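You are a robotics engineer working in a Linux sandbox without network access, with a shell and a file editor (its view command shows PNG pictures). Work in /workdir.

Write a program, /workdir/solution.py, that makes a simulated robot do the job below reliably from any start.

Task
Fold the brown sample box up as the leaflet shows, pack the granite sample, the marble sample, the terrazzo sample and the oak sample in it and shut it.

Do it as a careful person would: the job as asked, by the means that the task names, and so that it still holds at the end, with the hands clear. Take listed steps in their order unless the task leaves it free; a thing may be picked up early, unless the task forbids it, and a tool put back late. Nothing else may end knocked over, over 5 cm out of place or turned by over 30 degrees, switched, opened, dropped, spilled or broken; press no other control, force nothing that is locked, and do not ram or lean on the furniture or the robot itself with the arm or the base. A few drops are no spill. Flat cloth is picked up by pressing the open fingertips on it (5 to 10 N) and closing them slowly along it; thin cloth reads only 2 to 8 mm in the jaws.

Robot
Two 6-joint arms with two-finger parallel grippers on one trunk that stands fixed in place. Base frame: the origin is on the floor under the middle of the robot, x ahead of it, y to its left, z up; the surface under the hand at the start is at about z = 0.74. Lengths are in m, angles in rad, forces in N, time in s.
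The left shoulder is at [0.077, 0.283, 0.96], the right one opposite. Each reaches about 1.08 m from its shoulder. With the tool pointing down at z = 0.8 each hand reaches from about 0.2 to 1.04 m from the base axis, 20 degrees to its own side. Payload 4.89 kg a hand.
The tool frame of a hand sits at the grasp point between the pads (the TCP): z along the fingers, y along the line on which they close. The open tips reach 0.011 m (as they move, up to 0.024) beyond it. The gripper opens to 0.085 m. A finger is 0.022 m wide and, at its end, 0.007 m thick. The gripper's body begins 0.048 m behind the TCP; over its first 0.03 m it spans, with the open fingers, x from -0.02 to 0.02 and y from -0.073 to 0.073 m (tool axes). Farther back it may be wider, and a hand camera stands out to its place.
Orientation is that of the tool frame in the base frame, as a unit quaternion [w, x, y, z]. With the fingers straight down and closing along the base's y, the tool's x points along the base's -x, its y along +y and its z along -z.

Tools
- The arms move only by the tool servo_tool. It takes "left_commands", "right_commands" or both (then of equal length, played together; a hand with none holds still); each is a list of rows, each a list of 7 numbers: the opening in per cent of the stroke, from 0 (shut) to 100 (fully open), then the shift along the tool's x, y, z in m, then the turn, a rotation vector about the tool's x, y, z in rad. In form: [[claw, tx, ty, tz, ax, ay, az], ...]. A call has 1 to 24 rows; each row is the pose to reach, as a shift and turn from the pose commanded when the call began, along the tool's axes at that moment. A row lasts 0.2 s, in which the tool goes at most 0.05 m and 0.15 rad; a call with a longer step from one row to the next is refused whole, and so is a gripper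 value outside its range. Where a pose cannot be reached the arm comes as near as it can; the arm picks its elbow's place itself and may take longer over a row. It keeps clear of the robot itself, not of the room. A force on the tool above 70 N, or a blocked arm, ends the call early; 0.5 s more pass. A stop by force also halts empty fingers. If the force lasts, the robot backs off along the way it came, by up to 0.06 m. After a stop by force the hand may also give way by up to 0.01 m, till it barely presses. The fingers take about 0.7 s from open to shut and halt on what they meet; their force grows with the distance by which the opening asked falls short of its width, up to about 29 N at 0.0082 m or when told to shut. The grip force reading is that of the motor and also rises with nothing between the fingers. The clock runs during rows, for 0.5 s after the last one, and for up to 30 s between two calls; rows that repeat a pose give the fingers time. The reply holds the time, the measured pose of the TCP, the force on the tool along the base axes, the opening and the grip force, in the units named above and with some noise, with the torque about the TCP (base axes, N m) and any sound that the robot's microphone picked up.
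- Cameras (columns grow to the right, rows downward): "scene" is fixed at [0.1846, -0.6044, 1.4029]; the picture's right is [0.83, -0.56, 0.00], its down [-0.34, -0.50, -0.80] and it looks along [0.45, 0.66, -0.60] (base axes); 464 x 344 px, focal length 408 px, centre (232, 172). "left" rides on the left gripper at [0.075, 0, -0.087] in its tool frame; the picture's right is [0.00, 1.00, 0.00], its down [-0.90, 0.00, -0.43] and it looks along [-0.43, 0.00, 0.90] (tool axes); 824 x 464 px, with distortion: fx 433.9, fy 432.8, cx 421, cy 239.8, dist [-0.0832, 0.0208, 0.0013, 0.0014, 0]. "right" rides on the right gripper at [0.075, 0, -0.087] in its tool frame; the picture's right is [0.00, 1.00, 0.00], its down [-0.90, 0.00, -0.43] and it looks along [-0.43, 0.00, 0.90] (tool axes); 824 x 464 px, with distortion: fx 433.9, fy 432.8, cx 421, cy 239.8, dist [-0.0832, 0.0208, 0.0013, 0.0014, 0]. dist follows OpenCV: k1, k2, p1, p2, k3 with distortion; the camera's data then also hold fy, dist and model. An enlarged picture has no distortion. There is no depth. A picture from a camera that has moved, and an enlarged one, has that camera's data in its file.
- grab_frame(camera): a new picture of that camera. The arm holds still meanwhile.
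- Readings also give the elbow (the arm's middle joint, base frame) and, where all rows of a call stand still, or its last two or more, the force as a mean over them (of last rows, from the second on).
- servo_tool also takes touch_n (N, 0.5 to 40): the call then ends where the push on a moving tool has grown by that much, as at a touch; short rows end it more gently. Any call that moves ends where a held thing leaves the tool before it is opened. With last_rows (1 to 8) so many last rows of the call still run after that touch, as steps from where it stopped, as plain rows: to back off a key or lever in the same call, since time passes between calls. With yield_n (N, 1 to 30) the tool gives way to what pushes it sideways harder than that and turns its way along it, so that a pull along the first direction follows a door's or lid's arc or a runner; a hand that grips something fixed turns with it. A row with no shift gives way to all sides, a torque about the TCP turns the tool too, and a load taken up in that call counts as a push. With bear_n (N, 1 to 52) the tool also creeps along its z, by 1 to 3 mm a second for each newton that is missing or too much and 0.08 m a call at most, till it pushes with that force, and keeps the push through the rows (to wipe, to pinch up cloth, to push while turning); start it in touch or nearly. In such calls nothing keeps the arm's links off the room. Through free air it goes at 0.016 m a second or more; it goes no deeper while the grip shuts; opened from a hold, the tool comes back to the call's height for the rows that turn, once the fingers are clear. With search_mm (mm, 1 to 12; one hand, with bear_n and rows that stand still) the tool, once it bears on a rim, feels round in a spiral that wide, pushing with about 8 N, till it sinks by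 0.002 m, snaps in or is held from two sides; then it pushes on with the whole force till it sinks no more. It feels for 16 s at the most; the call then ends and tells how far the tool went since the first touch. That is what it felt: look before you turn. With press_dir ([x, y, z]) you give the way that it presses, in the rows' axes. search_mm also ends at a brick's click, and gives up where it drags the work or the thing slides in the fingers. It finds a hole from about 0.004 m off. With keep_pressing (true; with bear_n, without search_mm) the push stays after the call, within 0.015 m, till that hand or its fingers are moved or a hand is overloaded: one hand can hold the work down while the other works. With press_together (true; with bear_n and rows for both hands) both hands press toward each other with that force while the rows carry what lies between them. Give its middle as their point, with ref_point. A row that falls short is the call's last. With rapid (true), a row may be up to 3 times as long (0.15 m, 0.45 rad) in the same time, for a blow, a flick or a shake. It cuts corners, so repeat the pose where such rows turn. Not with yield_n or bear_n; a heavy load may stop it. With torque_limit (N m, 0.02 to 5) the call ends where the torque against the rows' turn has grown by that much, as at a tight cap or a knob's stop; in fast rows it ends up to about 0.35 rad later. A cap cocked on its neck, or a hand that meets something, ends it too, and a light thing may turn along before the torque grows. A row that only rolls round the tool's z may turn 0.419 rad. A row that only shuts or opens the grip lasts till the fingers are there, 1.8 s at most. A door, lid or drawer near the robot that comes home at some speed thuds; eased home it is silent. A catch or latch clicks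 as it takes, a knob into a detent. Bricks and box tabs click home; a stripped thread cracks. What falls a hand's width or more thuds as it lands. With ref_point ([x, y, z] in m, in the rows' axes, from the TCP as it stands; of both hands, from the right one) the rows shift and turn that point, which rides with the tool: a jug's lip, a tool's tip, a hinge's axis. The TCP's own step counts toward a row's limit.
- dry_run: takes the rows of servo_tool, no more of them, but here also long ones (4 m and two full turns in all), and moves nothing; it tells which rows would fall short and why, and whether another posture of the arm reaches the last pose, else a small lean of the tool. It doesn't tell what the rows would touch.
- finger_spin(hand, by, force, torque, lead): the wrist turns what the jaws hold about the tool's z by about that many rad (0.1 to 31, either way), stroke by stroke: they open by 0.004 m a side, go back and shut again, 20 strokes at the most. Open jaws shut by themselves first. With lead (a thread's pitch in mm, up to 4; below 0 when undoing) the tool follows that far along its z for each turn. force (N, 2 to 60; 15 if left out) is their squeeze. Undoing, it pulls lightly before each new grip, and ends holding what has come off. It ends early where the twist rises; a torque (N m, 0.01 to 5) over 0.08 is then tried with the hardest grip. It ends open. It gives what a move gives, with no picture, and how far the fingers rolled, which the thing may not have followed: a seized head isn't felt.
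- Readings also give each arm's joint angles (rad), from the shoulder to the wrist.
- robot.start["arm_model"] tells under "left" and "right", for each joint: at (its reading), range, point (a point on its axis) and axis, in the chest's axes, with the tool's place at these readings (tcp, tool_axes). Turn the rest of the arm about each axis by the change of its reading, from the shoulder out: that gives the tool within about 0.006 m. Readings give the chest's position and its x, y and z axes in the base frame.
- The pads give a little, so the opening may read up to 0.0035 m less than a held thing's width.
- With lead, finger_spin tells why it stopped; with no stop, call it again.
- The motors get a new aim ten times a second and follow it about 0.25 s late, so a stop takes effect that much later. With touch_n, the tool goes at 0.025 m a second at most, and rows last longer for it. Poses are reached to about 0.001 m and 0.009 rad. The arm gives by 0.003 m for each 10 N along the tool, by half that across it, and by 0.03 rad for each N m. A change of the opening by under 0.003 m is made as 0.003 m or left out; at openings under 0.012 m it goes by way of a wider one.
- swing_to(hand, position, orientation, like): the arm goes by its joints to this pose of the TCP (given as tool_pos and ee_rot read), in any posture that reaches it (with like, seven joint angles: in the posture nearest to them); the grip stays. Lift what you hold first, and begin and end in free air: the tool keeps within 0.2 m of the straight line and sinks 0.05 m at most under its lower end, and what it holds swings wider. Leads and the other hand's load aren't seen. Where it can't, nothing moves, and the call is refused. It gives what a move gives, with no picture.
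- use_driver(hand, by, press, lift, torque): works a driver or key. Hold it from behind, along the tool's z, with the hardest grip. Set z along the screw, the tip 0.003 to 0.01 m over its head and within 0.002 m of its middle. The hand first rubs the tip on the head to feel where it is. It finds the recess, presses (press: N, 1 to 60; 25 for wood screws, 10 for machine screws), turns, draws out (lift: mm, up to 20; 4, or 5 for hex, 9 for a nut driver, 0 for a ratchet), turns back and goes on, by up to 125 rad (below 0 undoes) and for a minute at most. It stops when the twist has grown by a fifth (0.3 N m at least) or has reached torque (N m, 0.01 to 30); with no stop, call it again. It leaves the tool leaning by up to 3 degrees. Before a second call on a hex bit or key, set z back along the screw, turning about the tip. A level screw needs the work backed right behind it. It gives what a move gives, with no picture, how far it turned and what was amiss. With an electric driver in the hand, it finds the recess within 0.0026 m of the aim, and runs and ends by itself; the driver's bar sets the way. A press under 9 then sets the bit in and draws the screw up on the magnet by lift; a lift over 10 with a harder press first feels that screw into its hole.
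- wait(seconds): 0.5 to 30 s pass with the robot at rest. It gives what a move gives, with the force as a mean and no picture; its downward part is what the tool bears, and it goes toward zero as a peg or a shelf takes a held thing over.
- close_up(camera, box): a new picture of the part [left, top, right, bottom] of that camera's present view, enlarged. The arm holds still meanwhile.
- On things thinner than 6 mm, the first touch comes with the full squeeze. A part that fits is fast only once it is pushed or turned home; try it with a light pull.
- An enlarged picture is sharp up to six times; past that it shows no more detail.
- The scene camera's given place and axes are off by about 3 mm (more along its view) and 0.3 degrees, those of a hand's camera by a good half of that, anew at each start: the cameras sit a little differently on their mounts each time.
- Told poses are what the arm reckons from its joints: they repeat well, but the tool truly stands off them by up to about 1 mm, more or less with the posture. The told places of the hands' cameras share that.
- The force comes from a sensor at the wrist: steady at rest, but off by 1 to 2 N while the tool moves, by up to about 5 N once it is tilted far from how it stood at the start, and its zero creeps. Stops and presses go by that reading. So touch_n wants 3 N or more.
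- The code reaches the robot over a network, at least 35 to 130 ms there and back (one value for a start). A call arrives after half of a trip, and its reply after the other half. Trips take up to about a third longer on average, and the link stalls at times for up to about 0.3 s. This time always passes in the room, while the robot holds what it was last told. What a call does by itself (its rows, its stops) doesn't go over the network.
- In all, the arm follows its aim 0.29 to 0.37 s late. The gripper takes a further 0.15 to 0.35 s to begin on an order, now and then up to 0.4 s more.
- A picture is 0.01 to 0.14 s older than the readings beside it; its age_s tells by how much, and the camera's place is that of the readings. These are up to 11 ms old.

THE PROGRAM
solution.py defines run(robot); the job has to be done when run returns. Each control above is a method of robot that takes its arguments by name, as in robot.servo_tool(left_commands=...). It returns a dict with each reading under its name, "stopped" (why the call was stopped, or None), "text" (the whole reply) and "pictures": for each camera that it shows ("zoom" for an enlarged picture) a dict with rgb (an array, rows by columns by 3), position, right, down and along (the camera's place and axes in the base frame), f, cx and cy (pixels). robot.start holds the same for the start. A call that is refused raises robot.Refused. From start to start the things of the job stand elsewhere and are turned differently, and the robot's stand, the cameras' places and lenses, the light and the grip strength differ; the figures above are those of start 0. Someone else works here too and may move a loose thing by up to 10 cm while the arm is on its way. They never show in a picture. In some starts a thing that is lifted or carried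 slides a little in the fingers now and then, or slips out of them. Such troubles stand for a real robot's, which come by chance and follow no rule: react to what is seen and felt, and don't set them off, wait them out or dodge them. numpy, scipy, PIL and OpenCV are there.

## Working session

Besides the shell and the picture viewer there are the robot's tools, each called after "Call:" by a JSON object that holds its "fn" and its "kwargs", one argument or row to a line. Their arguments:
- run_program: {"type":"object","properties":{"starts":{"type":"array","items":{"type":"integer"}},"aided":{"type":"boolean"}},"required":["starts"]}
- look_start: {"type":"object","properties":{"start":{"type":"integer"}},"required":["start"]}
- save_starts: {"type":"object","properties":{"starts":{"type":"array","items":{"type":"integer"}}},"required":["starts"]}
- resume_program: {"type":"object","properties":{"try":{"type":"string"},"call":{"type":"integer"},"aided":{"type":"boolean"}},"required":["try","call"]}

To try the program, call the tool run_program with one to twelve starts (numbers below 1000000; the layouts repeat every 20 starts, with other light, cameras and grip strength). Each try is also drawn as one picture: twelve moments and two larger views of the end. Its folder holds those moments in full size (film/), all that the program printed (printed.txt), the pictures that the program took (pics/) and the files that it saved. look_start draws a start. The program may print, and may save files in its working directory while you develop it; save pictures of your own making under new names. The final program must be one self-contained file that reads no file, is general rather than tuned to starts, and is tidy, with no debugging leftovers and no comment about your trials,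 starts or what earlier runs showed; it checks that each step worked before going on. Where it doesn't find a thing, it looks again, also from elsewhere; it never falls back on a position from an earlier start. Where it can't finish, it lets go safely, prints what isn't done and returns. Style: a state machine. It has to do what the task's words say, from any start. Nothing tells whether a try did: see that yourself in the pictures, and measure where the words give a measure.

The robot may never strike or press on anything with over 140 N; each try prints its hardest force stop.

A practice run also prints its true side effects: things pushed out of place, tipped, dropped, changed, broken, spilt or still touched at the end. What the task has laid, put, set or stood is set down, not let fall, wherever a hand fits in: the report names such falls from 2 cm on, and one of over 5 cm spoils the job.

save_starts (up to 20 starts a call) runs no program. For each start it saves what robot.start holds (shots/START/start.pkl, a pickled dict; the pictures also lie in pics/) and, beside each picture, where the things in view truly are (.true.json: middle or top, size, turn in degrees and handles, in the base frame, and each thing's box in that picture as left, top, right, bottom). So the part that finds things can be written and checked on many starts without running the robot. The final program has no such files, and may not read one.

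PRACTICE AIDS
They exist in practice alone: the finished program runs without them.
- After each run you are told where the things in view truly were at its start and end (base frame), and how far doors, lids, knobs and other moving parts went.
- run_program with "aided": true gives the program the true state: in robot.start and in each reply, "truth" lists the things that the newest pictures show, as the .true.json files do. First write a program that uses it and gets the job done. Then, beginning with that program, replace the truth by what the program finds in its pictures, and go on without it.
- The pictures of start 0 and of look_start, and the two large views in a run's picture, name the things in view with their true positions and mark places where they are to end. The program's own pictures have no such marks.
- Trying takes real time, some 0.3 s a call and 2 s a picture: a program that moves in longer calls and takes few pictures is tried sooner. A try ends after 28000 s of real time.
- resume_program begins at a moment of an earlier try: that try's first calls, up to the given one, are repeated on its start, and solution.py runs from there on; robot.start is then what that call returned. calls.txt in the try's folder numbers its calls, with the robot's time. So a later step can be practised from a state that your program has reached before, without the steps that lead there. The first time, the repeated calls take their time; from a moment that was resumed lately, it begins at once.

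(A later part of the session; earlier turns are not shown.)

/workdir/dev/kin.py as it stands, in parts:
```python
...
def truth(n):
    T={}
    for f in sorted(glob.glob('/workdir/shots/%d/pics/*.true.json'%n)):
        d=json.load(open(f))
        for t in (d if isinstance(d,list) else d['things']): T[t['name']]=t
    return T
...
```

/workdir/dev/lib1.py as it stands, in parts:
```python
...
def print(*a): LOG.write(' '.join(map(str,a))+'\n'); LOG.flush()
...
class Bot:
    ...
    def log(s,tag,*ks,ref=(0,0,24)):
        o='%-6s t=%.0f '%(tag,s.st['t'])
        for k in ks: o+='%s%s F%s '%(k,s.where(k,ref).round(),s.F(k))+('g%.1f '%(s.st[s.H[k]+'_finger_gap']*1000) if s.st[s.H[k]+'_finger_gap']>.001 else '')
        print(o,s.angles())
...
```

Call:
{"fn": "resume_program", "kwargs": {
  "try": "028_start16",
  "call": 261,
  "aided": true
}}

```text
start 16: the program ran to its end; ended at 600 s after 40 calls; force stops 0; side effects: none; picture: runs/029_start16/film.png
truly, at the start (base frame, m): brown sample box middle [0.535, -0.033, 0.741], turned 4.0 degrees; granite sample middle [0.609, 0.339, 0.75], turned -3.0 degrees; brown sample box inside top [0.535, -0.032, 0.743], turned 4.0 degrees; marble sample middle [0.678, 0.249, 0.75], turned 40.0 degrees; terrazzo sample middle [0.556, -0.441, 0.75], turned -10.0 degrees; oak sample middle [0.608, -0.315, 0.75], turned 70.0 degrees; brown sample box lid middle [0.519, 0.183, 0.741], turned to 0.0 degrees (shut 90.0, open 0.0); brown sample box inner wall middle [0.547, -0.2, 0.741], turned to 0.0 degrees (shut 90.0, open 0.0); brown sample box back wall middle [0.527, 0.078, 0.741], turned to -0.0 degrees (shut 90.0, open 0.0); brown sample box right lid wing middle [0.625, 0.194,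 0.741], turned to 0.0 degrees (shut 90.0, open 0.0); brown sample box wall top middle [0.545, -0.172, 0.741], turned to -0.0 degrees (shut 90.0, open 0.0); brown sample box right back ear middle [0.643, 0.085, 0.741], turned to 0.0 degrees (shut 90.0, open 0.0); brown sample box front wall middle [0.543, -0.144, 0.741], turned to -0.0 degrees (shut 90.0, open 0.0); brown sample box left lid wing middle [0.413, 0.179, 0.741], turned to 0.0 degrees (shut 90.0, open 0.0); brown sample box right front ear middle [0.659, -0.137, 0.741], turned to -0.0 degrees (shut 90.0, open 0.0); brown sample box left back ear middle [0.411, 0.068, 0.741], turned to 0.0 degrees (shut 90.0, open 0.0)
truly, at the end (base frame, m): brown sample box back wall middle [0.526, 0.057, 0.766], turned to 88.1 degrees (shut 90.0, open 0.0); brown sample box lid middle [0.535, -0.023, 0.787], turned to 94.2 degrees (shut 90.0, open 0.0); brown sample box right lid wing middle [0.623, -0.016, 0.768], turned to 87.8 degrees (shut 90.0, open 0.0); brown sample box left lid wing middle [0.448, -0.035, 0.768], turned to 87.8 degrees (shut 90.0, open 0.0); brown sample box wall top middle [0.545, -0.113, 0.791], turned to 86.8 degrees (shut 90.0, open 0.0); brown sample box right side middle [0.627, -0.019, 0.766], turned to 89.6 degrees (shut 90.0, open 0.0); brown sample box left side middle [0.445, -0.04, 0.766], turned to 89.6 degrees (shut 90.0, open 0.0); brown sample box front wall middle [0.546, -0.116, 0.766], turned to 89.4 degrees (shut 90.0, open 0.0); brown sample box inner wall middle [0.545, -0.109, 0.767], turned to 92.4 degrees (shut 90.0, open 0.0); brown sample box lid flap middle [0.544, -0.105, 0.764], turned to 85.6 degrees (shut 90.0, open 0.0); leaflet middle [0.872, -0.045, 0.873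], turned -98.0 degrees
truly, parts that move: brown sample box lid turns from 90 (shut) to 0 (open) degrees: 0 at the start, 0 to 94.2 on the way, 94.2 at the end; brown sample box inner wall turns from 90 (shut) to 0 (open) degrees: 0 at the start, 0 to 92.4 on the way, 92.4 at the end; brown sample box back wall turns from 90 (shut) to 0 (open) degrees: -0 at the start, -0 to 90.5 on the way, 88.1 at the end; brown sample box right lid wing turns from 90 (shut) to 0 (open) degrees: 0 at the start, 0 to 89.3 on the way, 87.8 at the end; brown sample box wall top turns from 90 (shut) to 0 (open) degrees: -0 at the start, -0 to 86.9 on the way, 86.8 at the end; brown sample box right back ear turns from 90 (shut) to 0 (open) degrees: 0 at the start, 0 to 0 on the way, 0 at the end; brown sample box front wall turns from 90 (shut) to 0 (open) degrees: -0 at the start, -0 to 89.4 on the way, 89.4 at the end; brown sample box left lid wing turns from 90 (shut) to 0 (open) degrees: 0 at the start, 0 to 87.8 on the way, 87.8 at the end
```

```bash
cd /workdir && ./lg
```

```text
/workdir/runs/029_start16
stop   t=547 A[ -0. -89. 106.] F[-0.9 -1.7  0.7] B[ 0. 88. 38.] F[0.3 1.3 1.3]  B=90 Lid=68 Fl=61 Rw=87 Lw=87 |[0. 0.] y6
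tuck   t=549 A[  0. -83.  99.] F[-0.4 -2.1  0.8] B[ 0. 88. 38.] F[0.8 0.5 1.3]  B=90 Lid=68 Fl=61 Rw=87 Lw=87 |[0. 0.] y6
tuck   t=550 A[ -0. -78.  94.] F[ 0.5 -3.3  1. ] B[ 0. 88. 38.] F[0.6 1.  1.3]  B=90 Lid=68 Fl=76 Rw=87 Lw=87 |[0. 0.] y6
tuck   t=552 A[ -0. -74.  91.] F[-1.1 -4.1  1.9] B[ 0. 88. 38.] F[0.8 1.4 1.5]  B=90 Lid=68 Fl=90 Rw=87 Lw=87 |[0. 0.] y6
tuck   t=553 A[  0. -69.  90.] F[-2.  -5.1  1.7] B[ 0. 88. 38.] F[1.  3.  1.3]  B=90 Lid=68 Fl=102 Rw=87 Lw=87 |[0. 0.] y6
tuck   t=555 A[  0. -71.  79.] F[-1.2 -4.3  2. ] B[ 0. 89. 38.] F[1.  3.3 1.3]  B=90 Lid=72 Fl=103 Rw=87 Lw=87 |[0. 1.] y6
tuck   t=556 A[  0. -72.  69.] F[-0.5 -4.   1.9] B[ 0. 88. 38.] F[0.8 2.8 1.2]  B=90 Lid=76 Fl=102 Rw=87 Lw=87 |[0. 1.] y6
tuck   t=558 A[ -0. -74.  62.] F[-1.9 -5.8  8. ] B[ 0. 88. 38.] F[1.1 2.9 1.2]  B=90 Lid=78 Fl=101 Rw=87 Lw=87 |[0. 1.] y6
free   t=561 A[   0. -112.  119.] F[-0.5 -1.8  0. ] B[ 0. 88. 38.] F[0.7 1.8 1.3]  B=90 Lid=78 Fl=96 Rw=87 Lw=87 |[0. 0.] y6
shut   t=566 A[  0. -60.  81.] F[-1.1 -0.8  3.1]  B=90 Lid=79 Fl=95 Rw=87 Lw=87 |[0. 0.] y6
shut   t=568 A[  0. -61.  71.] F[-0.5 -0.3  2.4]  B=88 Lid=84 Fl=93 Rw=88 Lw=88 |[0. 0.] y6
shut   t=570 A[  0. -61.  63.] F[-0.6 -0.2  2.1]  B=88 Lid=88 Fl=91 Rw=88 Lw=88 |[0. 0.] y6
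shut   t=571 A[  0. -61.  57.] F[-0.8 -0.5  2.3]  B=88 Lid=90 Fl=89 Rw=88 Lw=88 |[0. 0.] y6
shut   t=573 A[  0. -60.  53.] F[ 0.4 -1.2  3.1]  B=88 Lid=92 Fl=88 Rw=88 Lw=88 |[0. 0.] y6
shut   t=574 A[  0. -60.  49.] F[-0.7 -0.6  3.5]  B=88 Lid=93 Fl=87 Rw=88 Lw=88 |[0. 0.] y6
shut   t=576 A[  0. -60.  46.] F[-0.2 -0.3  3.4]  B=88 Lid=94 Fl=86 Rw=88 Lw=88 |[0. 0.] y6
free   t=584  B=88 Lid=94 Fl=86 Rw=88 Lw=88 |[0. 0.] y6
free   t=600  B=88 Lid=94 Fl=86 Rw=88 Lw=88 |[0. 0.] y6
301 600.0 s grab_frame
```

View /workdir/runs/029_start16/film.png

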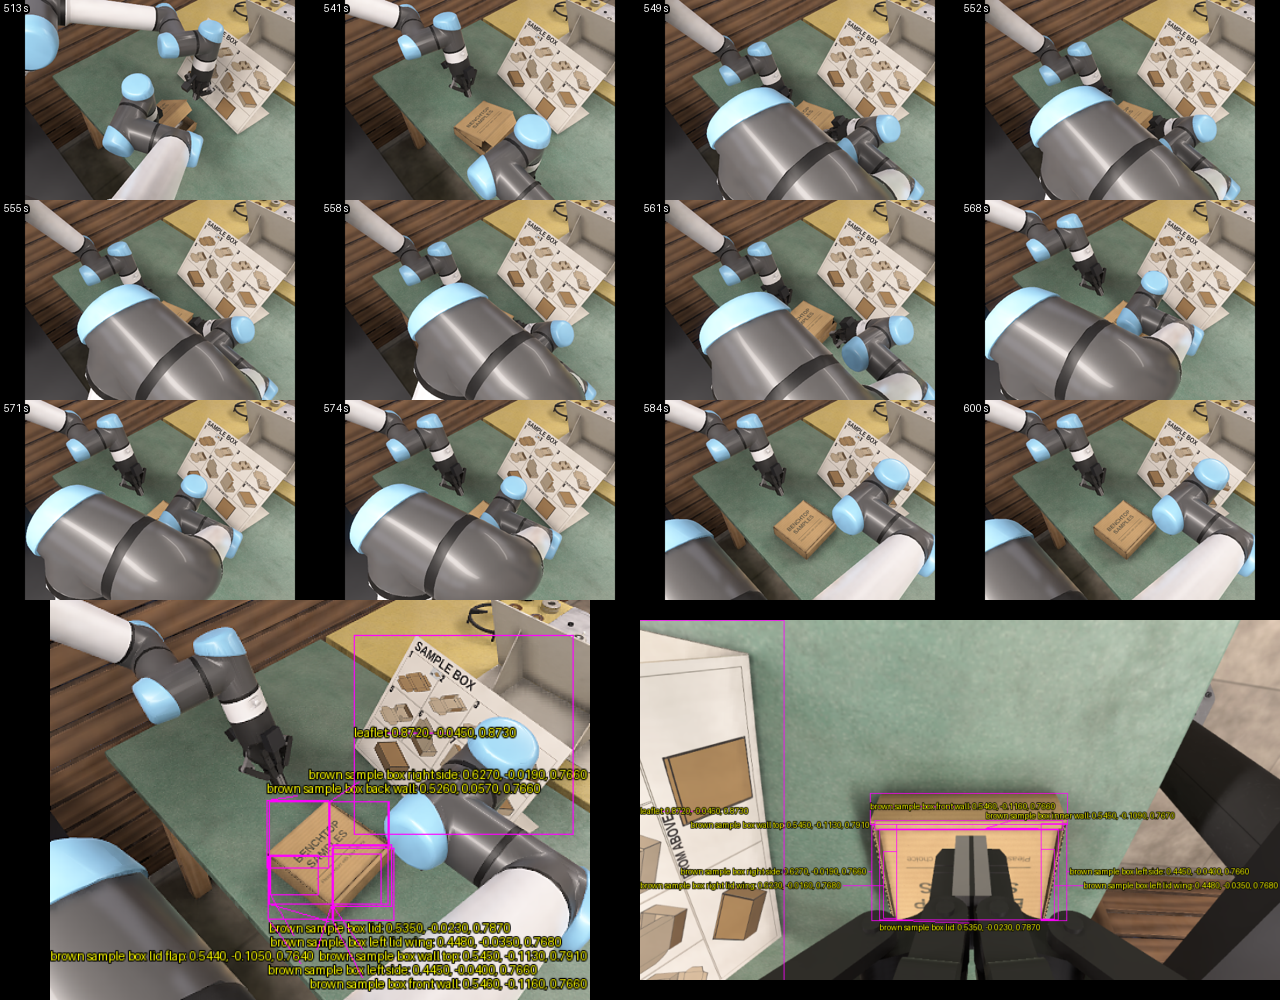

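```bash
cd /workdir && python3 - <<'EOF'
import cv2,numpy as np,glob
rows=[]
for n in (0,5,8,13):
    ims=[cv2.resize(cv2.imread(glob.glob('shots/%d/pics/*_%s.png'%(n,c))[0]),(w,300),interpolation=cv2.INTER_AREA) for c,w in(('scene',404),('left',533),('right',533))]
    rows.append(np.hstack(ims))
cv2.imwrite('/tmp/a.png',np.vstack(rows))
EOF
ls runs/013_start16/pics | head -20; cat runs/013_start16/pics/$(ls runs/013_start16/pics | grep left.json | sed -n 2p)
```

```text
000_left.json
000_left.png
000_right.json
000_right.png
000_scene.json
000_scene.png
002_scene.json
002_scene.png
003_left.json
003_left.png
{"position": [0.5069, 0.0745, 1.243], "right": [-0.0712, 0.9974, 0.0014], "down": [0.9974, 0.0712, -0.0013], "along": [-0.0014, 0.0013, -1.0], "f": 433.9, "cx": 421.0, "cy": 239.8, "fy": 432.8, "dist": [-0.0832, 0.0208, 0.0013, 0.0014, 0], "model": "radial", "age_s": 0.044}
```

View /tmp/a.png

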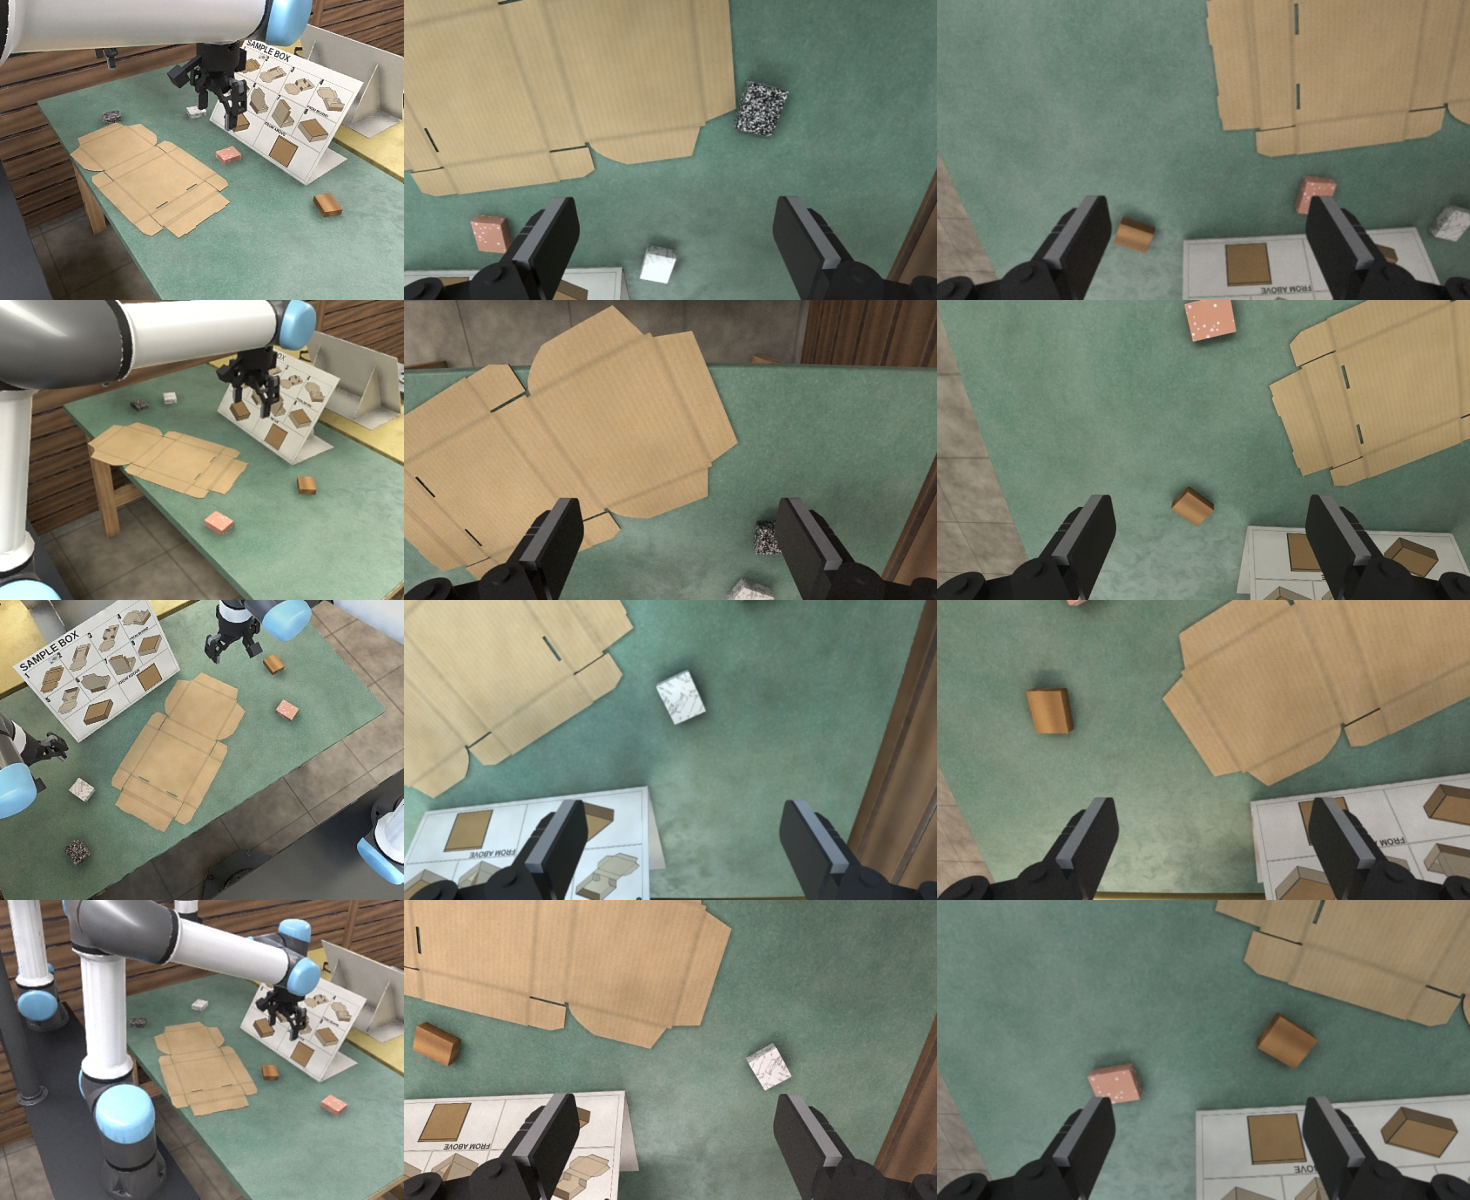

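```bash
cd /workdir && for r in 017 018 019 020; do echo == $r; sed -E 's/(Rbe|Lbe)=(8[6-9]|9[0-3]) //g; s/B\[[^]]*\] F\[[^]]*\] //; s/ +/ /g' runs/${r}_start16/log.txt | cut -c1-150; done; python3 - <<'EOF'
import pickle,numpy as np
st=pickle.load(open('shots/0/start.pkl','rb')); print(st.keys()); print(np.degrees(st['arm_model']['left']['range']).round(), np.degrees(st['arm_model']['right']['range']).round())
EOF
```

```text
== 017
hold t=181 Rs=78 Ls=78 Rfe=88 Lfe=89 |[0. 0.] y5
table t=187 A[ 0. -195. 1.] F[-1.9 -1.4 5.6] Rs=78 Ls=78 Rfe=88 Lfe=89 |[0. 0.] y5
bite t=189 A[ 1. -189. 1.] F[ -1.8 -16.8 7.3] Rs=78 Ls=78 Rfe=88 Lfe=89 |[0. 0.] y5
pry t=192 A[ 1. -186. 17.] F[ -1.9 -16.7 2.5] Rs=78 Ls=78 Rfe=88 Lfe=89 T=9 I=9 |[0. 0.] y5
pry t=195 A[ 1. -163. 44.] F[-1.7 -8.9 8.5] Rs=78 Ls=78 Rfe=88 Lfe=89 T=15 I=48 |[0. 1.] y5
rest t=197 Rs=78 Ls=78 Rfe=88 Lfe=89 T=2 I=19 |[0. 1.] y5
under t=199 A[ -0. -198. 12.] F[-0.5 -1.4 0.3] Rs=78 Ls=78 Rfe=88 Lfe=89 T=2 I=19 |[0. 1.] y5
under t=200 A[ -1. -175. 13.] F[-0.5 -3.3 -0.1] Rs=78 Ls=78 Rfe=88 Lfe=89 F=2 T=5 I=23 |[0. 1.] y5
lift t=201 A[ 0. -171. 25.] F[-0.6 -2.7 -0.8] Rs=78 Ls=78 Rfe=88 Lfe=89 F=7 T=6 I=26 |[0. 1.] y5
lift t=203 A[ -0. -163. 42.] F[-0.5 -2.4 -1.8] Rs=78 Ls=78 Rfe=88 Lfe=89 F=13 T=9 I=32 |[0. 1.] y5
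lift t=204 A[ 0. -150. 61.] F[-1.2 -3.1 -1.1] Rs=78 Ls=78 Rfe=88 Lfe=89 F=24 T=11 I=35 |[0. 1.] y5
lift t=206 A[ -0. -133. 76.] F[-1.1 -3.7 1.4] Rs=78 Ls=78 Rfe=88 Lfe=89 F=38 T=12 I=36 |[0. 1.] y5
lift t=207 A[ 0. -114. 85.] F[-0.3 -2.8 -0.1] Rs=78 Ls=78 Rfe=88 Lfe=89 F=52 T=12 I=37 |[0. 1.] y5
lift t=209 A[ -0. -91. 89.] F[ 0.7 -2.4 1.8] Rs=78 Ls=78 Rfe=88 Lfe=89 F=67 T=12 I=36 |[0. 1.] y5
lift t=210 A[ -0. -69. 88.] F[-0.7 -2.2 1.1] Rs=78 Ls=78 Rfe=88 Lfe=89 F=82 T=11 I=36 |[0. 1.] y5
rest t=216 Rs=78 Ls=78 Rfe=88 Lfe=89 F=44 T=4 I=21 |[0. 1.] y5
r-20 t=222 A[ -1. -123. 68.] F[-0.5 -1.5 0. ] g45.5 Rs=78 Ls=78 Rfe=88 Lfe=89 F=38 T=4 I=21 |[0. 1.] y5
r10 t=223 A[ -0. -105. 71.] F[-0.7 -2.3 -0.1] g45.5 Rs=78 Ls=78 Rfe=88 Lfe=89 F=51 T=4 I=21 |[0. 1.] y5
r30 t=224 A[ -1. -93. 69.] F[-0.7 -2.9 1.2] g46.0 Rs=78 Ls=78 Rfe=88 Lfe=89 F=60 T=5 I=22 |[0. 0.] y5
r50 t=225 A[ -0. -81. 62.] F[-0.6 -3.4 0.7] g46.0 Rs=78 Ls=78 Rfe=88 Lfe=89 F=72 T=5 I=21 |[0. 0.] y5
r70 t=227 A[ -1. -73. 53.] F[ 0.5 -4.1 1.5] g46.0 Rs=78 Ls=78 Rfe=88 Lfe=89 F=80 T=4 I=21 |[0. 0.] y5
r90 t=228 A[ -1. -70. 42.] F[-0.4 -4.9 1.8] g46.0 Rs=78 Ls=78 Rfe=88 Lfe=89 F=81 T=4 I=21 |[0. 0.] y5
roll t=229 A[ -0. -67. 35.] F[-0.7 -4.6 1.8] g46.4 Rs=78 Ls=78 Rfe=88 Lfe=89 F=84 T=4 I=21 |[0. 1.] y5
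roll t=231 A[ -1. -66. 30.] F[-1.4 -2.4 0.4] g46.0 Rs=78 Ls=78 Rfe=89 Lfe=89 F=88 T=4 I=21 |[0. 1.] y5
roll t=233 A[ 0. -70. 29.] F[ 0.1 -2. 2.1] g37.2 Rs=78 Ls=78 Rfe=89 Lfe=89 F=88 T=4 I=21 |[0. 1.] y5
roll t=234 A[ -0. -74. 29.] F[ 0. -2.1 9.6] g31.2 Rs=78 Ls=78 Rfe=89 Lfe=89 F=87 T=2 I=20 |[0. 0.] y5
roll t=236 A[ 0. -74. 29.] F[-3.1 -3.5 28.1] g32.3 Rs=78 Ls=78 Rfe=89 Lfe=89 F=86 T=3 I=22 |[0. 1.] y5
roll t=238 A[ 0. -78. 29.] F[-6.9 -4.5 34.1] g24.9 Rs=78 Ls=78 Rfe=89 Lfe=89 F=86 T=2 I=19 |[0. 1.] y5
roll t=239 A[ 0. -81. 30.] F[-6.8 -3.3 36. ] g16.5 Rs=78 Ls=78 Rfe=89 Lfe=90 F=87 I=14 |[0. 1.] y5
roll t=241 A[ 1. -88. 31.] F[-6.9 -5. 37.5] g6.4 Rs=78 Ls=78 Rfe=89 Lfe=90 F=86 I=9 |[0. 1.] y5
open t=247 A[ 1. -89. 32.] F[-0.1 -0.5 0.4] g30.4 Rs=78 Ls=78 Rfe=89 Lfe=90 F=72 T=3 I=19 |[0. 1.] y5
done t=249 Rs=78 Ls=78 Rfe=89 Lfe=90 F=70 T=4 I=20 |[0. 1.] y5
== 018
r t=222 A[ 0. -154. 60.] F[-0.2 -2.2 0. ] g45.5 Rs=78 Ls=78 Rfe=88 Lfe=89 F=55 T=4 I=21 |[0. 0.] y5
r-20 t=223 A[ 0. -124. 68.] F[-0.9 -2.4 -0.3] g45.1 Rs=78 Ls=78 Rfe=88 Lfe=89 F=74 T=5 I=23 |[-0. -1.] y5
r10 t=225 A[ -0. -106. 72.] F[-0.4 -2.8 0.1] g45.1 Rs=78 Ls=78 Rfe=88 Lfe=89 F=83 T=6 I=24 |[-0. -1.] y5
r30 t=226 A[ 0. -93. 69.] F[-0.8 -2.8 0.5] g45.5 Rs=78 Ls=78 Rfe=91 Lfe=91 F=91 T=7 I=28 |[-0. -1.] y5
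r50 t=227 A[ -0. -82. 63.] F[ 1.5 -3.8 2.2] g45.5 Rs=78 Ls=78 Rfe=106 Lfe=106 F=93 T=12 I=37 |[-0. -1.] y5
r70 t=228 A[ -0. -73. 55.] F[ 0.8 -3.4 5.1] g46.4 Rs=78 Ls=78 Rfe=117 Lfe=114 F=95 T=18 I=48 |[-0. -1.] y5
r90 t=229 A[ -0. -69. 46.] F[-0.8 -3.2 11.2] g47.3 Rs=77 Ls=78 Rfe=118 Lfe=115 F=95 T=27 I=54 |[-0. -1.] y5
roll t=232 A[ 0. -63. 43.] F[-5.1 5.3 20.4] g49.5 Rs=80 Ls=80 Rfe=117 Lfe=114 F=94 T=22 I=68 |[-0. -1.] y5
roll t=233 A[ 0. -66. 35.] F[-0.7 -1.7 10.8] g49.9 Rs=80 Ls=80 Rfe=113 Lfe=111 F=93 T=20 I=71 |[-0. -1.] y5
roll t=235 A[ 0. -72. 32.] F[-0.2 -7.1 9.4] g42.0 Rs=79 Ls=79 Rfe=106 Lfe=105 F=93 T=19 I=64 |[-0. -1.] y5
roll t=236 A[ 1. -75. 30.] F[-1.3 -4.4 10.4] g38.7 Rs=79 Ls=79 Rfe=101 Lfe=101 F=92 T=19 I=64 |[-0. -1.] y5
roll t=238 A[ 1. -75. 24.] F[-1.5 -4.6 18.5] g40.5 Rs=79 Ls=79 Rfe=100 Lfe=101 F=92 T=19 I=72 |[-0. -1.] y5
roll t=240 A[ 1. -76. 23.] F[-0.4 0.2 16.4] g40.5 Rs=79 Ls=79 Rfe=98 Lfe=98 F=90 T=18 I=76 |[-0. -1.] y5
roll t=241 A[ 1. -79. 22.] F[ 0.2 1.7 13.7] g39.6 Rs=80 Ls=80 Rfe=92 Lfe=93 F=86 T=17 I=82 |[-0. -1.] y5
 ! ['stopped in row 5 (right hand): the held thing left the tool; the commanded pose is now the measured one']
roll t=243 A[ 1. -83. 21.] F[-1.6 0. 3.3] g39.2 Rs=80 Ls=80 Rfe=88 Lfe=88 F=83 T=18 I=85 |[-0. -1.] y5
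open t=252 A[ 1. -83. 22.] F[-0.7 -0.8 2.9] g39.2 Rs=80 Ls=80 Rfe=88 Lfe=88 F=83 T=18 I=85 |[-0. -1.] y5
 ! ['stopped in row 4 (right hand): the held thing left the tool; the commanded pose is now the measured one']
done t=254 Rs=78 Ls=78 Rfe=89 Lfe=88 F=86 T=13 I=56 |[0. 0.] y5
== 019
r t=223 A[ -0. -101. 75.] F[-0.2 -2.6 0. ] g35.6 Rs=78 Ls=78 Rfe=88 Lfe=89 F=84 T=6 I=24 |[0. 0.] y5
r t=224 A[ 0. -90. 73.] F[-1.5 -2.8 1.4] g36.1 Rs=78 Ls=78 Rfe=90 Lfe=90 F=90 T=7 I=28 |[-0. -1.] y5
r t=226 A[ 0. -82. 67.] F[ 0.4 -2.9 2.8] g36.1 Rs=78 Ls=78 Rfe=96 Lfe=96 F=92 T=12 I=36 |[-0. -1.] y5
r t=227 A[ 1. -78. 61.] F[-0.3 -0.9 6. ] g36.7 Rs=78 Ls=78 Rfe=97 Lfe=96 F=92 T=15 I=46 |[-0. -1.] y5
r t=228 A[ 0. -78. 51.] F[ 0.6 -0.4 5.9] g36.7 Rs=78 Ls=78 Rfe=90 Lfe=90 F=89 T=17 I=69 |[-0. -1.] y5
r t=229 A[ 1. -78. 48.] F[-2.9 -0.4 10.2] g37.2 Rs=78 Ls=78 Rfe=90 Lfe=90 F=89 T=14 I=78 |[-0. -1.] y5
roll t=231 A[ 1. -77. 48.] F[-1.7 -0.9 14.7] g37.2 Rs=80 Ls=80 Rfe=92 Lfe=92 F=91 T=12 I=88 |[-0. -1.] y5
roll t=233 A[ 1. -74. 44.] F[-3.3 6.4 17.6] g35.6 Rs=81 Ls=81 Rfe=89 Lfe=89 F=89 T=14 I=101 |[-0. -1.] y5
 ! ['stopped in row 3 (right hand): the held thing left the tool; the commanded pose is now the measured one']
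roll t=235 A[ 1. -75. 42.] F[-2.1 -0.1 5.7] g29.3 Rs=83 Ls=83 Rfe=90 Lfe=90 F=89 T=16 I=107 |[-0. -1.] y5
 ! ['stopped in row 5 (right hand): the held thing left the tool; the commanded pose is now the measured one']
roll t=238 A[ 1. -76. 37.] F[ 0.2 -0.2 2.5] g25.5 Rs=84 Ls=84 Rfe=90 Lfe=90 F=90 T=18 I=114 |[-0. -1.] y5
 ! ['stopped in row 4 (right hand): the held thing left the tool; the commanded pose is now the measured one']
roll t=240 A[ 2. -76. 30.] F[ 0.1 -0.6 1.1] g26.4 Rs=85 Ls=85 Rfe=90 Lfe=90 F=89 T=26 I=115 |[-0. -1.] y5
roll t=242 A[ 2. -80. 25.] F[ 0.9 -1.1 10.5] g18.7 Rs=87 Ls=87 Rfe=90 Lfe=90 F=90 T=36 I=122 |[-0. -1.] y5
roll t=244 A[ 2. -82. 21.] F[-0.3 0.4 7. ] g14.1 Rs=87 Ls=87 Rfe=90 Lfe=90 F=90 T=47 I=123 |[-0. -1.] y5
roll t=246 A[ 1. -88. 20.] F[ 0.9 -0.5 3.2] g9.2 Rs=88 Ls=88 Rfe=90 Lfe=90 F=91 T=58 I=121 |[-0. -5.] y5
roll t=248 A[ 1. -88. 19.] F[-3.8 -1.1 12.4] g9.2 Rs=88 Ls=88 Rfe=90 Lfe=90 F=90 T=59 I=120 |[-0. -5.] y5
open t=254 A[ 1. -88. 20.] F[0.1 1.2 2. ] g30.8 Rs=87 Ls=87 Rfe=89 Lfe=89 F=88 T=47 I=105 |[ -1. -10.] y5
done t=255 Rs=78 Ls=78 Rfe=87 Lfe=87 F=52 T=32 I=72 |[ -1. -14.] y5
== 020
r t=223 A[-44. -99. 76.] F[-0. -2.5 0.1] g31.7 Rs=78 Ls=78 Rfe=88 Lfe=89 F=84 T=6 I=24 |[0. 0.] y5
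r t=226 A[-44. -77. 49.] F[-2.1 -0.7 10.4] g33.2 Rs=78 Ls=78 Rfe=90 Lfe=90 F=89 T=14 I=78 |[-0. -1.] y5
roll t=227 A[-44. -76. 49.] F[-2.4 -1.2 15.5] g33.2 Rs=79 Ls=79 Rfe=92 Lfe=92 F=91 T=12 I=87 |[-0. -1.] y5
roll t=229 A[-44. -73. 44.] F[-3.1 2.5 22.5] g36.1 Rs=81 Ls=81 Rfe=90 Lfe=90 F=89 T=12 I=102 |[-0. -1.] y5
roll t=232 A[-44. -72. 36.] F[-6. 3.1 26.9] g38.7 Rs=83 Ls=83 Rfe=90 Lfe=90 F=89 T=16 I=110 |[-0. -1.] y5
roll t=235 A[-44. -77. 30.] F[-5. -2.5 28. ] g28.8 Rs=86 Ls=86 Rfe=90 Lfe=90 F=89 T=38 I=115 |[-0. -1.] y5
 ! ['stopped in row 2 (right hand): the held thing left the tool; the commanded pose is now the measured one']
roll t=239 A[-44. -80. 14.] F[-0.4 0.1 3.7] g17.2 Rs=87 Ls=87 Rfe=90 Lfe=90 F=90 T=45 I=121 |[-0. -1.] y5
 ! ['stopped in row 1 (right hand): the held thing left the tool; the commanded pose is now the measured one']
roll t=242 A[-45. -83. 14.] F[ 0.1 -0.6 0.3] g13.6 Rs=88 Ls=88 Rfe=90 Lfe=90 F=90 T=50 I=122 |[-0. -2.] y5
top t=250 A[-45. -76. 14.] F[-0.5 -0.4 0.5] g12.3 Rs=88 Ls=88 Rfe=90 Lfe=90 F=90 T=52 I=121 |[-0. -1.] y5
top t=251 A[-45. -76. 14.] F[-0.5 0.3 0.4] g12.3 Rs=88 Ls=88 Rfe=90 Lfe=90 F=90 T=53 I=121 |[-0. -1.] y5
top t=252 A[-45. -76. 14.] F[ 0.2 -0.3 0.5] g12.3 Rs=88 Ls=88 Rfe=90 Lfe=90 F=90 T=53 I=121 |[-0. -1.] y5
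top t=253 A[-45. -76. 14.] F[ 0.5 -0.7 0.5] g12.1 Rs=88 Ls=88 Rfe=90 Lfe=90 F=90 T=54 I=120 |[-0. -1.] y5
top t=254 A[-45. -76. 14.] F[ 1.6 -1.4 0.6] g12.1 Rs=88 Ls=88 Rfe=90 Lfe=90 F=90 T=56 I=119 |[-0. -1.] y5
top t=255 A[-45. -76. 14.] F[ 2. -2.2 0.5] g11.7 Rs=88 Ls=88 Rfe=90 Lfe=90 F=90 T=70 I=107 |[-0. -1.] y4 tilt1
top t=256 A[-45. -76. 14.] F[ 2.4 -2.3 0.7] g11.7 Rs=88 Ls=88 Rfe=90 Lfe=90 F=90 T=70 I=107 |[ 1. -1.] y4 tilt1
top t=260 Rs=88 Ls=88 Rfe=90 Lfe=90 F=90 T=70 I=107 |[ 1. -1.] y4 tilt1
top t=263 Rs=88 Ls=88 Rfe=90 Lfe=90 F=90 T=67 I=109 |[-0. -1.] y4
open t=265 A[-45. -83. 14.] F[-0.1 0.5 1.7] g30.4 Rs=87 Ls=87 Rfe=89 Lfe=89 F=88 T=54 I=100 |[ 1. -6.] y5
done t=267 Rs=87 Ls=87 Rfe=89 Lfe=89 F=88 T=50 I=96 Lid=2 |[ -3. -14.] y4 tilt11
dict_keys(['stopped', 'text', 't', 'left_tool_pos', 'left_ee_rot', 'left_contact_force', 'left_wrist_torque', 'left_finger_gap', 'left_grip_force', 'left_joint angles', 'left_elbow', 'right_tool_pos', 'right_ee_rot', 'right_contact_force', 'right_wrist_torque', 'right_finger_gap', 'right_grip_force', 'right_joint angles', 'right_elbow', 'chest position', 'chest axes', 'pictures', 'arm_model'])
[[-170.  170.]
 [ -95.  112.]
 [   0.    0.]
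 [   2.  164.]
 [ -66.  273.]
 [-170.  170.]
 [-175.  175.]] [[-170.  170.]
 [ -95.  112.]
 [   0.    0.]
 [   2.  164.]
 [ -66.  273.]
 [-170.  170.]
 [-175.  175.]]
```

Call:
{"fn": "save_starts", "kwargs": {
  "starts": [20,21,22,23,24,25,26,27,28,29,30,31,32,33,34,35,36,37,38,39]
}}

```text
shots/20: start.pkl, pics/000_scene.true.json, pics/000_right.true.json, pics/000_left.true.json
shots/21: start.pkl, pics/000_scene.true.json, pics/000_right.true.json, pics/000_left.true.json
shots/22: start.pkl, pics/000_scene.true.json, pics/000_right.true.json, pics/000_left.true.json
shots/23: start.pkl, pics/000_scene.true.json, pics/000_right.true.json, pics/000_left.true.json
shots/24: start.pkl, pics/000_scene.true.json, pics/000_right.true.json, pics/000_left.true.json
shots/25: start.pkl, pics/000_scene.true.json, pics/000_right.true.json, pics/000_left.true.json
shots/26: start.pkl, pics/000_scene.true.json, pics/000_right.true.json, pics/000_left.true.json
shots/27: start.pkl, pics/000_scene.true.json, pics/000_right.true.json, pics/000_left.true.json
shots/28: start.pkl, pics/000_scene.true.json, pics/000_right.true.json, pics/000_left.true.json
shots/29: start.pkl, pics/000_scene.true.json, pics/000_right.true.json, pics/000_left.true.json
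shots/30: start.pkl, pics/000_scene.true.json, pics/000_right.true.json, pics/000_left.true.json
shots/31: start.pkl, pics/000_scene.true.json, pics/000_right.true.json, pics/000_left.true.json
shots/32: start.pkl, pics/000_scene.true.json, pics/000_right.true.json, pics/000_left.true.json
shots/33: start.pkl, pics/000_scene.true.json, pics/000_right.true.json, pics/000_left.true.json
shots/34: start.pkl, pics/000_scene.true.json, pics/000_right.true.json, pics/000_left.true.json
shots/35: start.pkl, pics/000_scene.true.json, pics/000_right.true.json, pics/000_left.true.json
shots/36: start.pkl, pics/000_scene.true.json, pics/000_right.true.json, pics/000_left.true.json
shots/37: start.pkl, pics/000_scene.true.json, pics/000_right.true.json, pics/000_left.true.json
shots/38: start.pkl, pics/000_scene.true.json, pics/000_right.true.json, pics/000_left.true.json
shots/39: start.pkl, pics/000_scene.true.json, pics/000_right.true.json, pics/000_left.true.json
```

```bash
cd /workdir && python3 - <<'EOF'
import sys,pickle; sys.path.insert(0,'/workdir/dev')
from kin import truth
for n in range(20):
    o=''
    for m in (n,n+20):
        T=truth(m); b=T['brown sample box']; st=pickle.load(open('shots/%d/start.pkl'%m,'rb'))
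        o+='%d %s %s %s L%s R%s | '%(m,b['centre'],b['yaw'],T.get('oak sample',{}).get('centre'),[round(x,2) for x in st['left_tool_pos']],[round(x,2) for x in st['right_tool_pos']])
    if n%2==0 or n==5: print(o.replace(', ',',').replace('0.','.'))
EOF
```

```text
0 [.505,.07,.741] 8.0 [.809,-.258,.75] L[.5,.34,1.0] R[.55,-.13,1.04] | 20 [.505,.07,.741] 8.0 [.809,-.258,.75] L[.66,.43,1.06] R[.64,-.18,1.08] | 
2 [.639,.069,.741] -7.0 [.733,-.385,.75] L[.57,.29,1.08] R[.53,-.18,1.05] | 22 [.639,.07,.741] -7.0 [.734,-.385,.75] L[.52,.3,.99] R[.52,-.2,1.08] | 
4 [.533,-.074,.741] 17.0 [.648,-.331,.75] L[.65,.25,1.01] R[.57,-.3,1.03] | 24 [.533,-.074,.741] 17.0 [.648,-.331,.75] L[.62,.21,1.03] R[.54,-.25,1.04] | 
5 [.66,.067,.741] 25.0 [.875,-.26,.75] L[.52,.33,.97] R[.65,-.23,1.07] | 25 [.66,.067,.741] 25.0 [.875,-.26,.75] L[.66,.36,.97] R[.55,-.11,1.02] | 
6 [.562,.185,.741] 141.0 [.59,-.308,.75] L[.66,.35,1.03] R[.55,-.13,.99] | 26 [.562,.185,.741] 141.0 [.59,-.308,.75] L[.6,.35,.98] R[.54,-.15,1.07] | 
8 [.556,.039,.741] -15.0 [.679,-.446,.75] L[.61,.31,1.05] R[.65,-.22,1.03] | 28 [.556,.039,.741] -15.0 [.679,-.446,.75] L[.61,.33,.98] R[.67,-.29,1.0] | 
10 [.533,.113,.741] 1.0 [.397,-.23,.75] L[.59,.47,1.02] R[.55,-.12,.98] | 30 [.533,.113,.741] 1.0 [.397,-.23,.75] L[.65,.46,.99] R[.54,-.14,1.01] | 
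12 [.617,.083,.741] 31.0 [.84,-.064,.75] L[.58,.28,1.02] R[.54,-.14,1.06] | 32 [.617,.083,.741] 31.0 [.84,-.064,.75] L[.53,.32,1.07] R[.65,-.23,1.08] | 
14 [.559,-.06,.741] -166.0 [.799,-.125,.75] L[.54,.16,1.03] R[.52,-.2,1.04] | 34 [.559,-.06,.741] -166.0 [.799,-.125,.75] L[.57,.22,.97] R[.63,-.37,1.02] | 
16 [.535,-.033,.741] 4.0 [.608,-.315,.75] L[.54,.14,1.05] R[.6,-.3,1.04] | 36 [.535,-.033,.741] 4.0 [.608,-.315,.75] L[.7,.29,.98] R[.64,-.29,.98] | 
18 [.617,.007,.741] 12.0 [.644,-.389,.75] L[.52,.21,1.03] R[.61,-.22,1.05] | 38 [.617,.007,.741] 12.0 [.644,-.389,.75] L[.63,.21,.98] R[.67,-.26,1.04] | 
```

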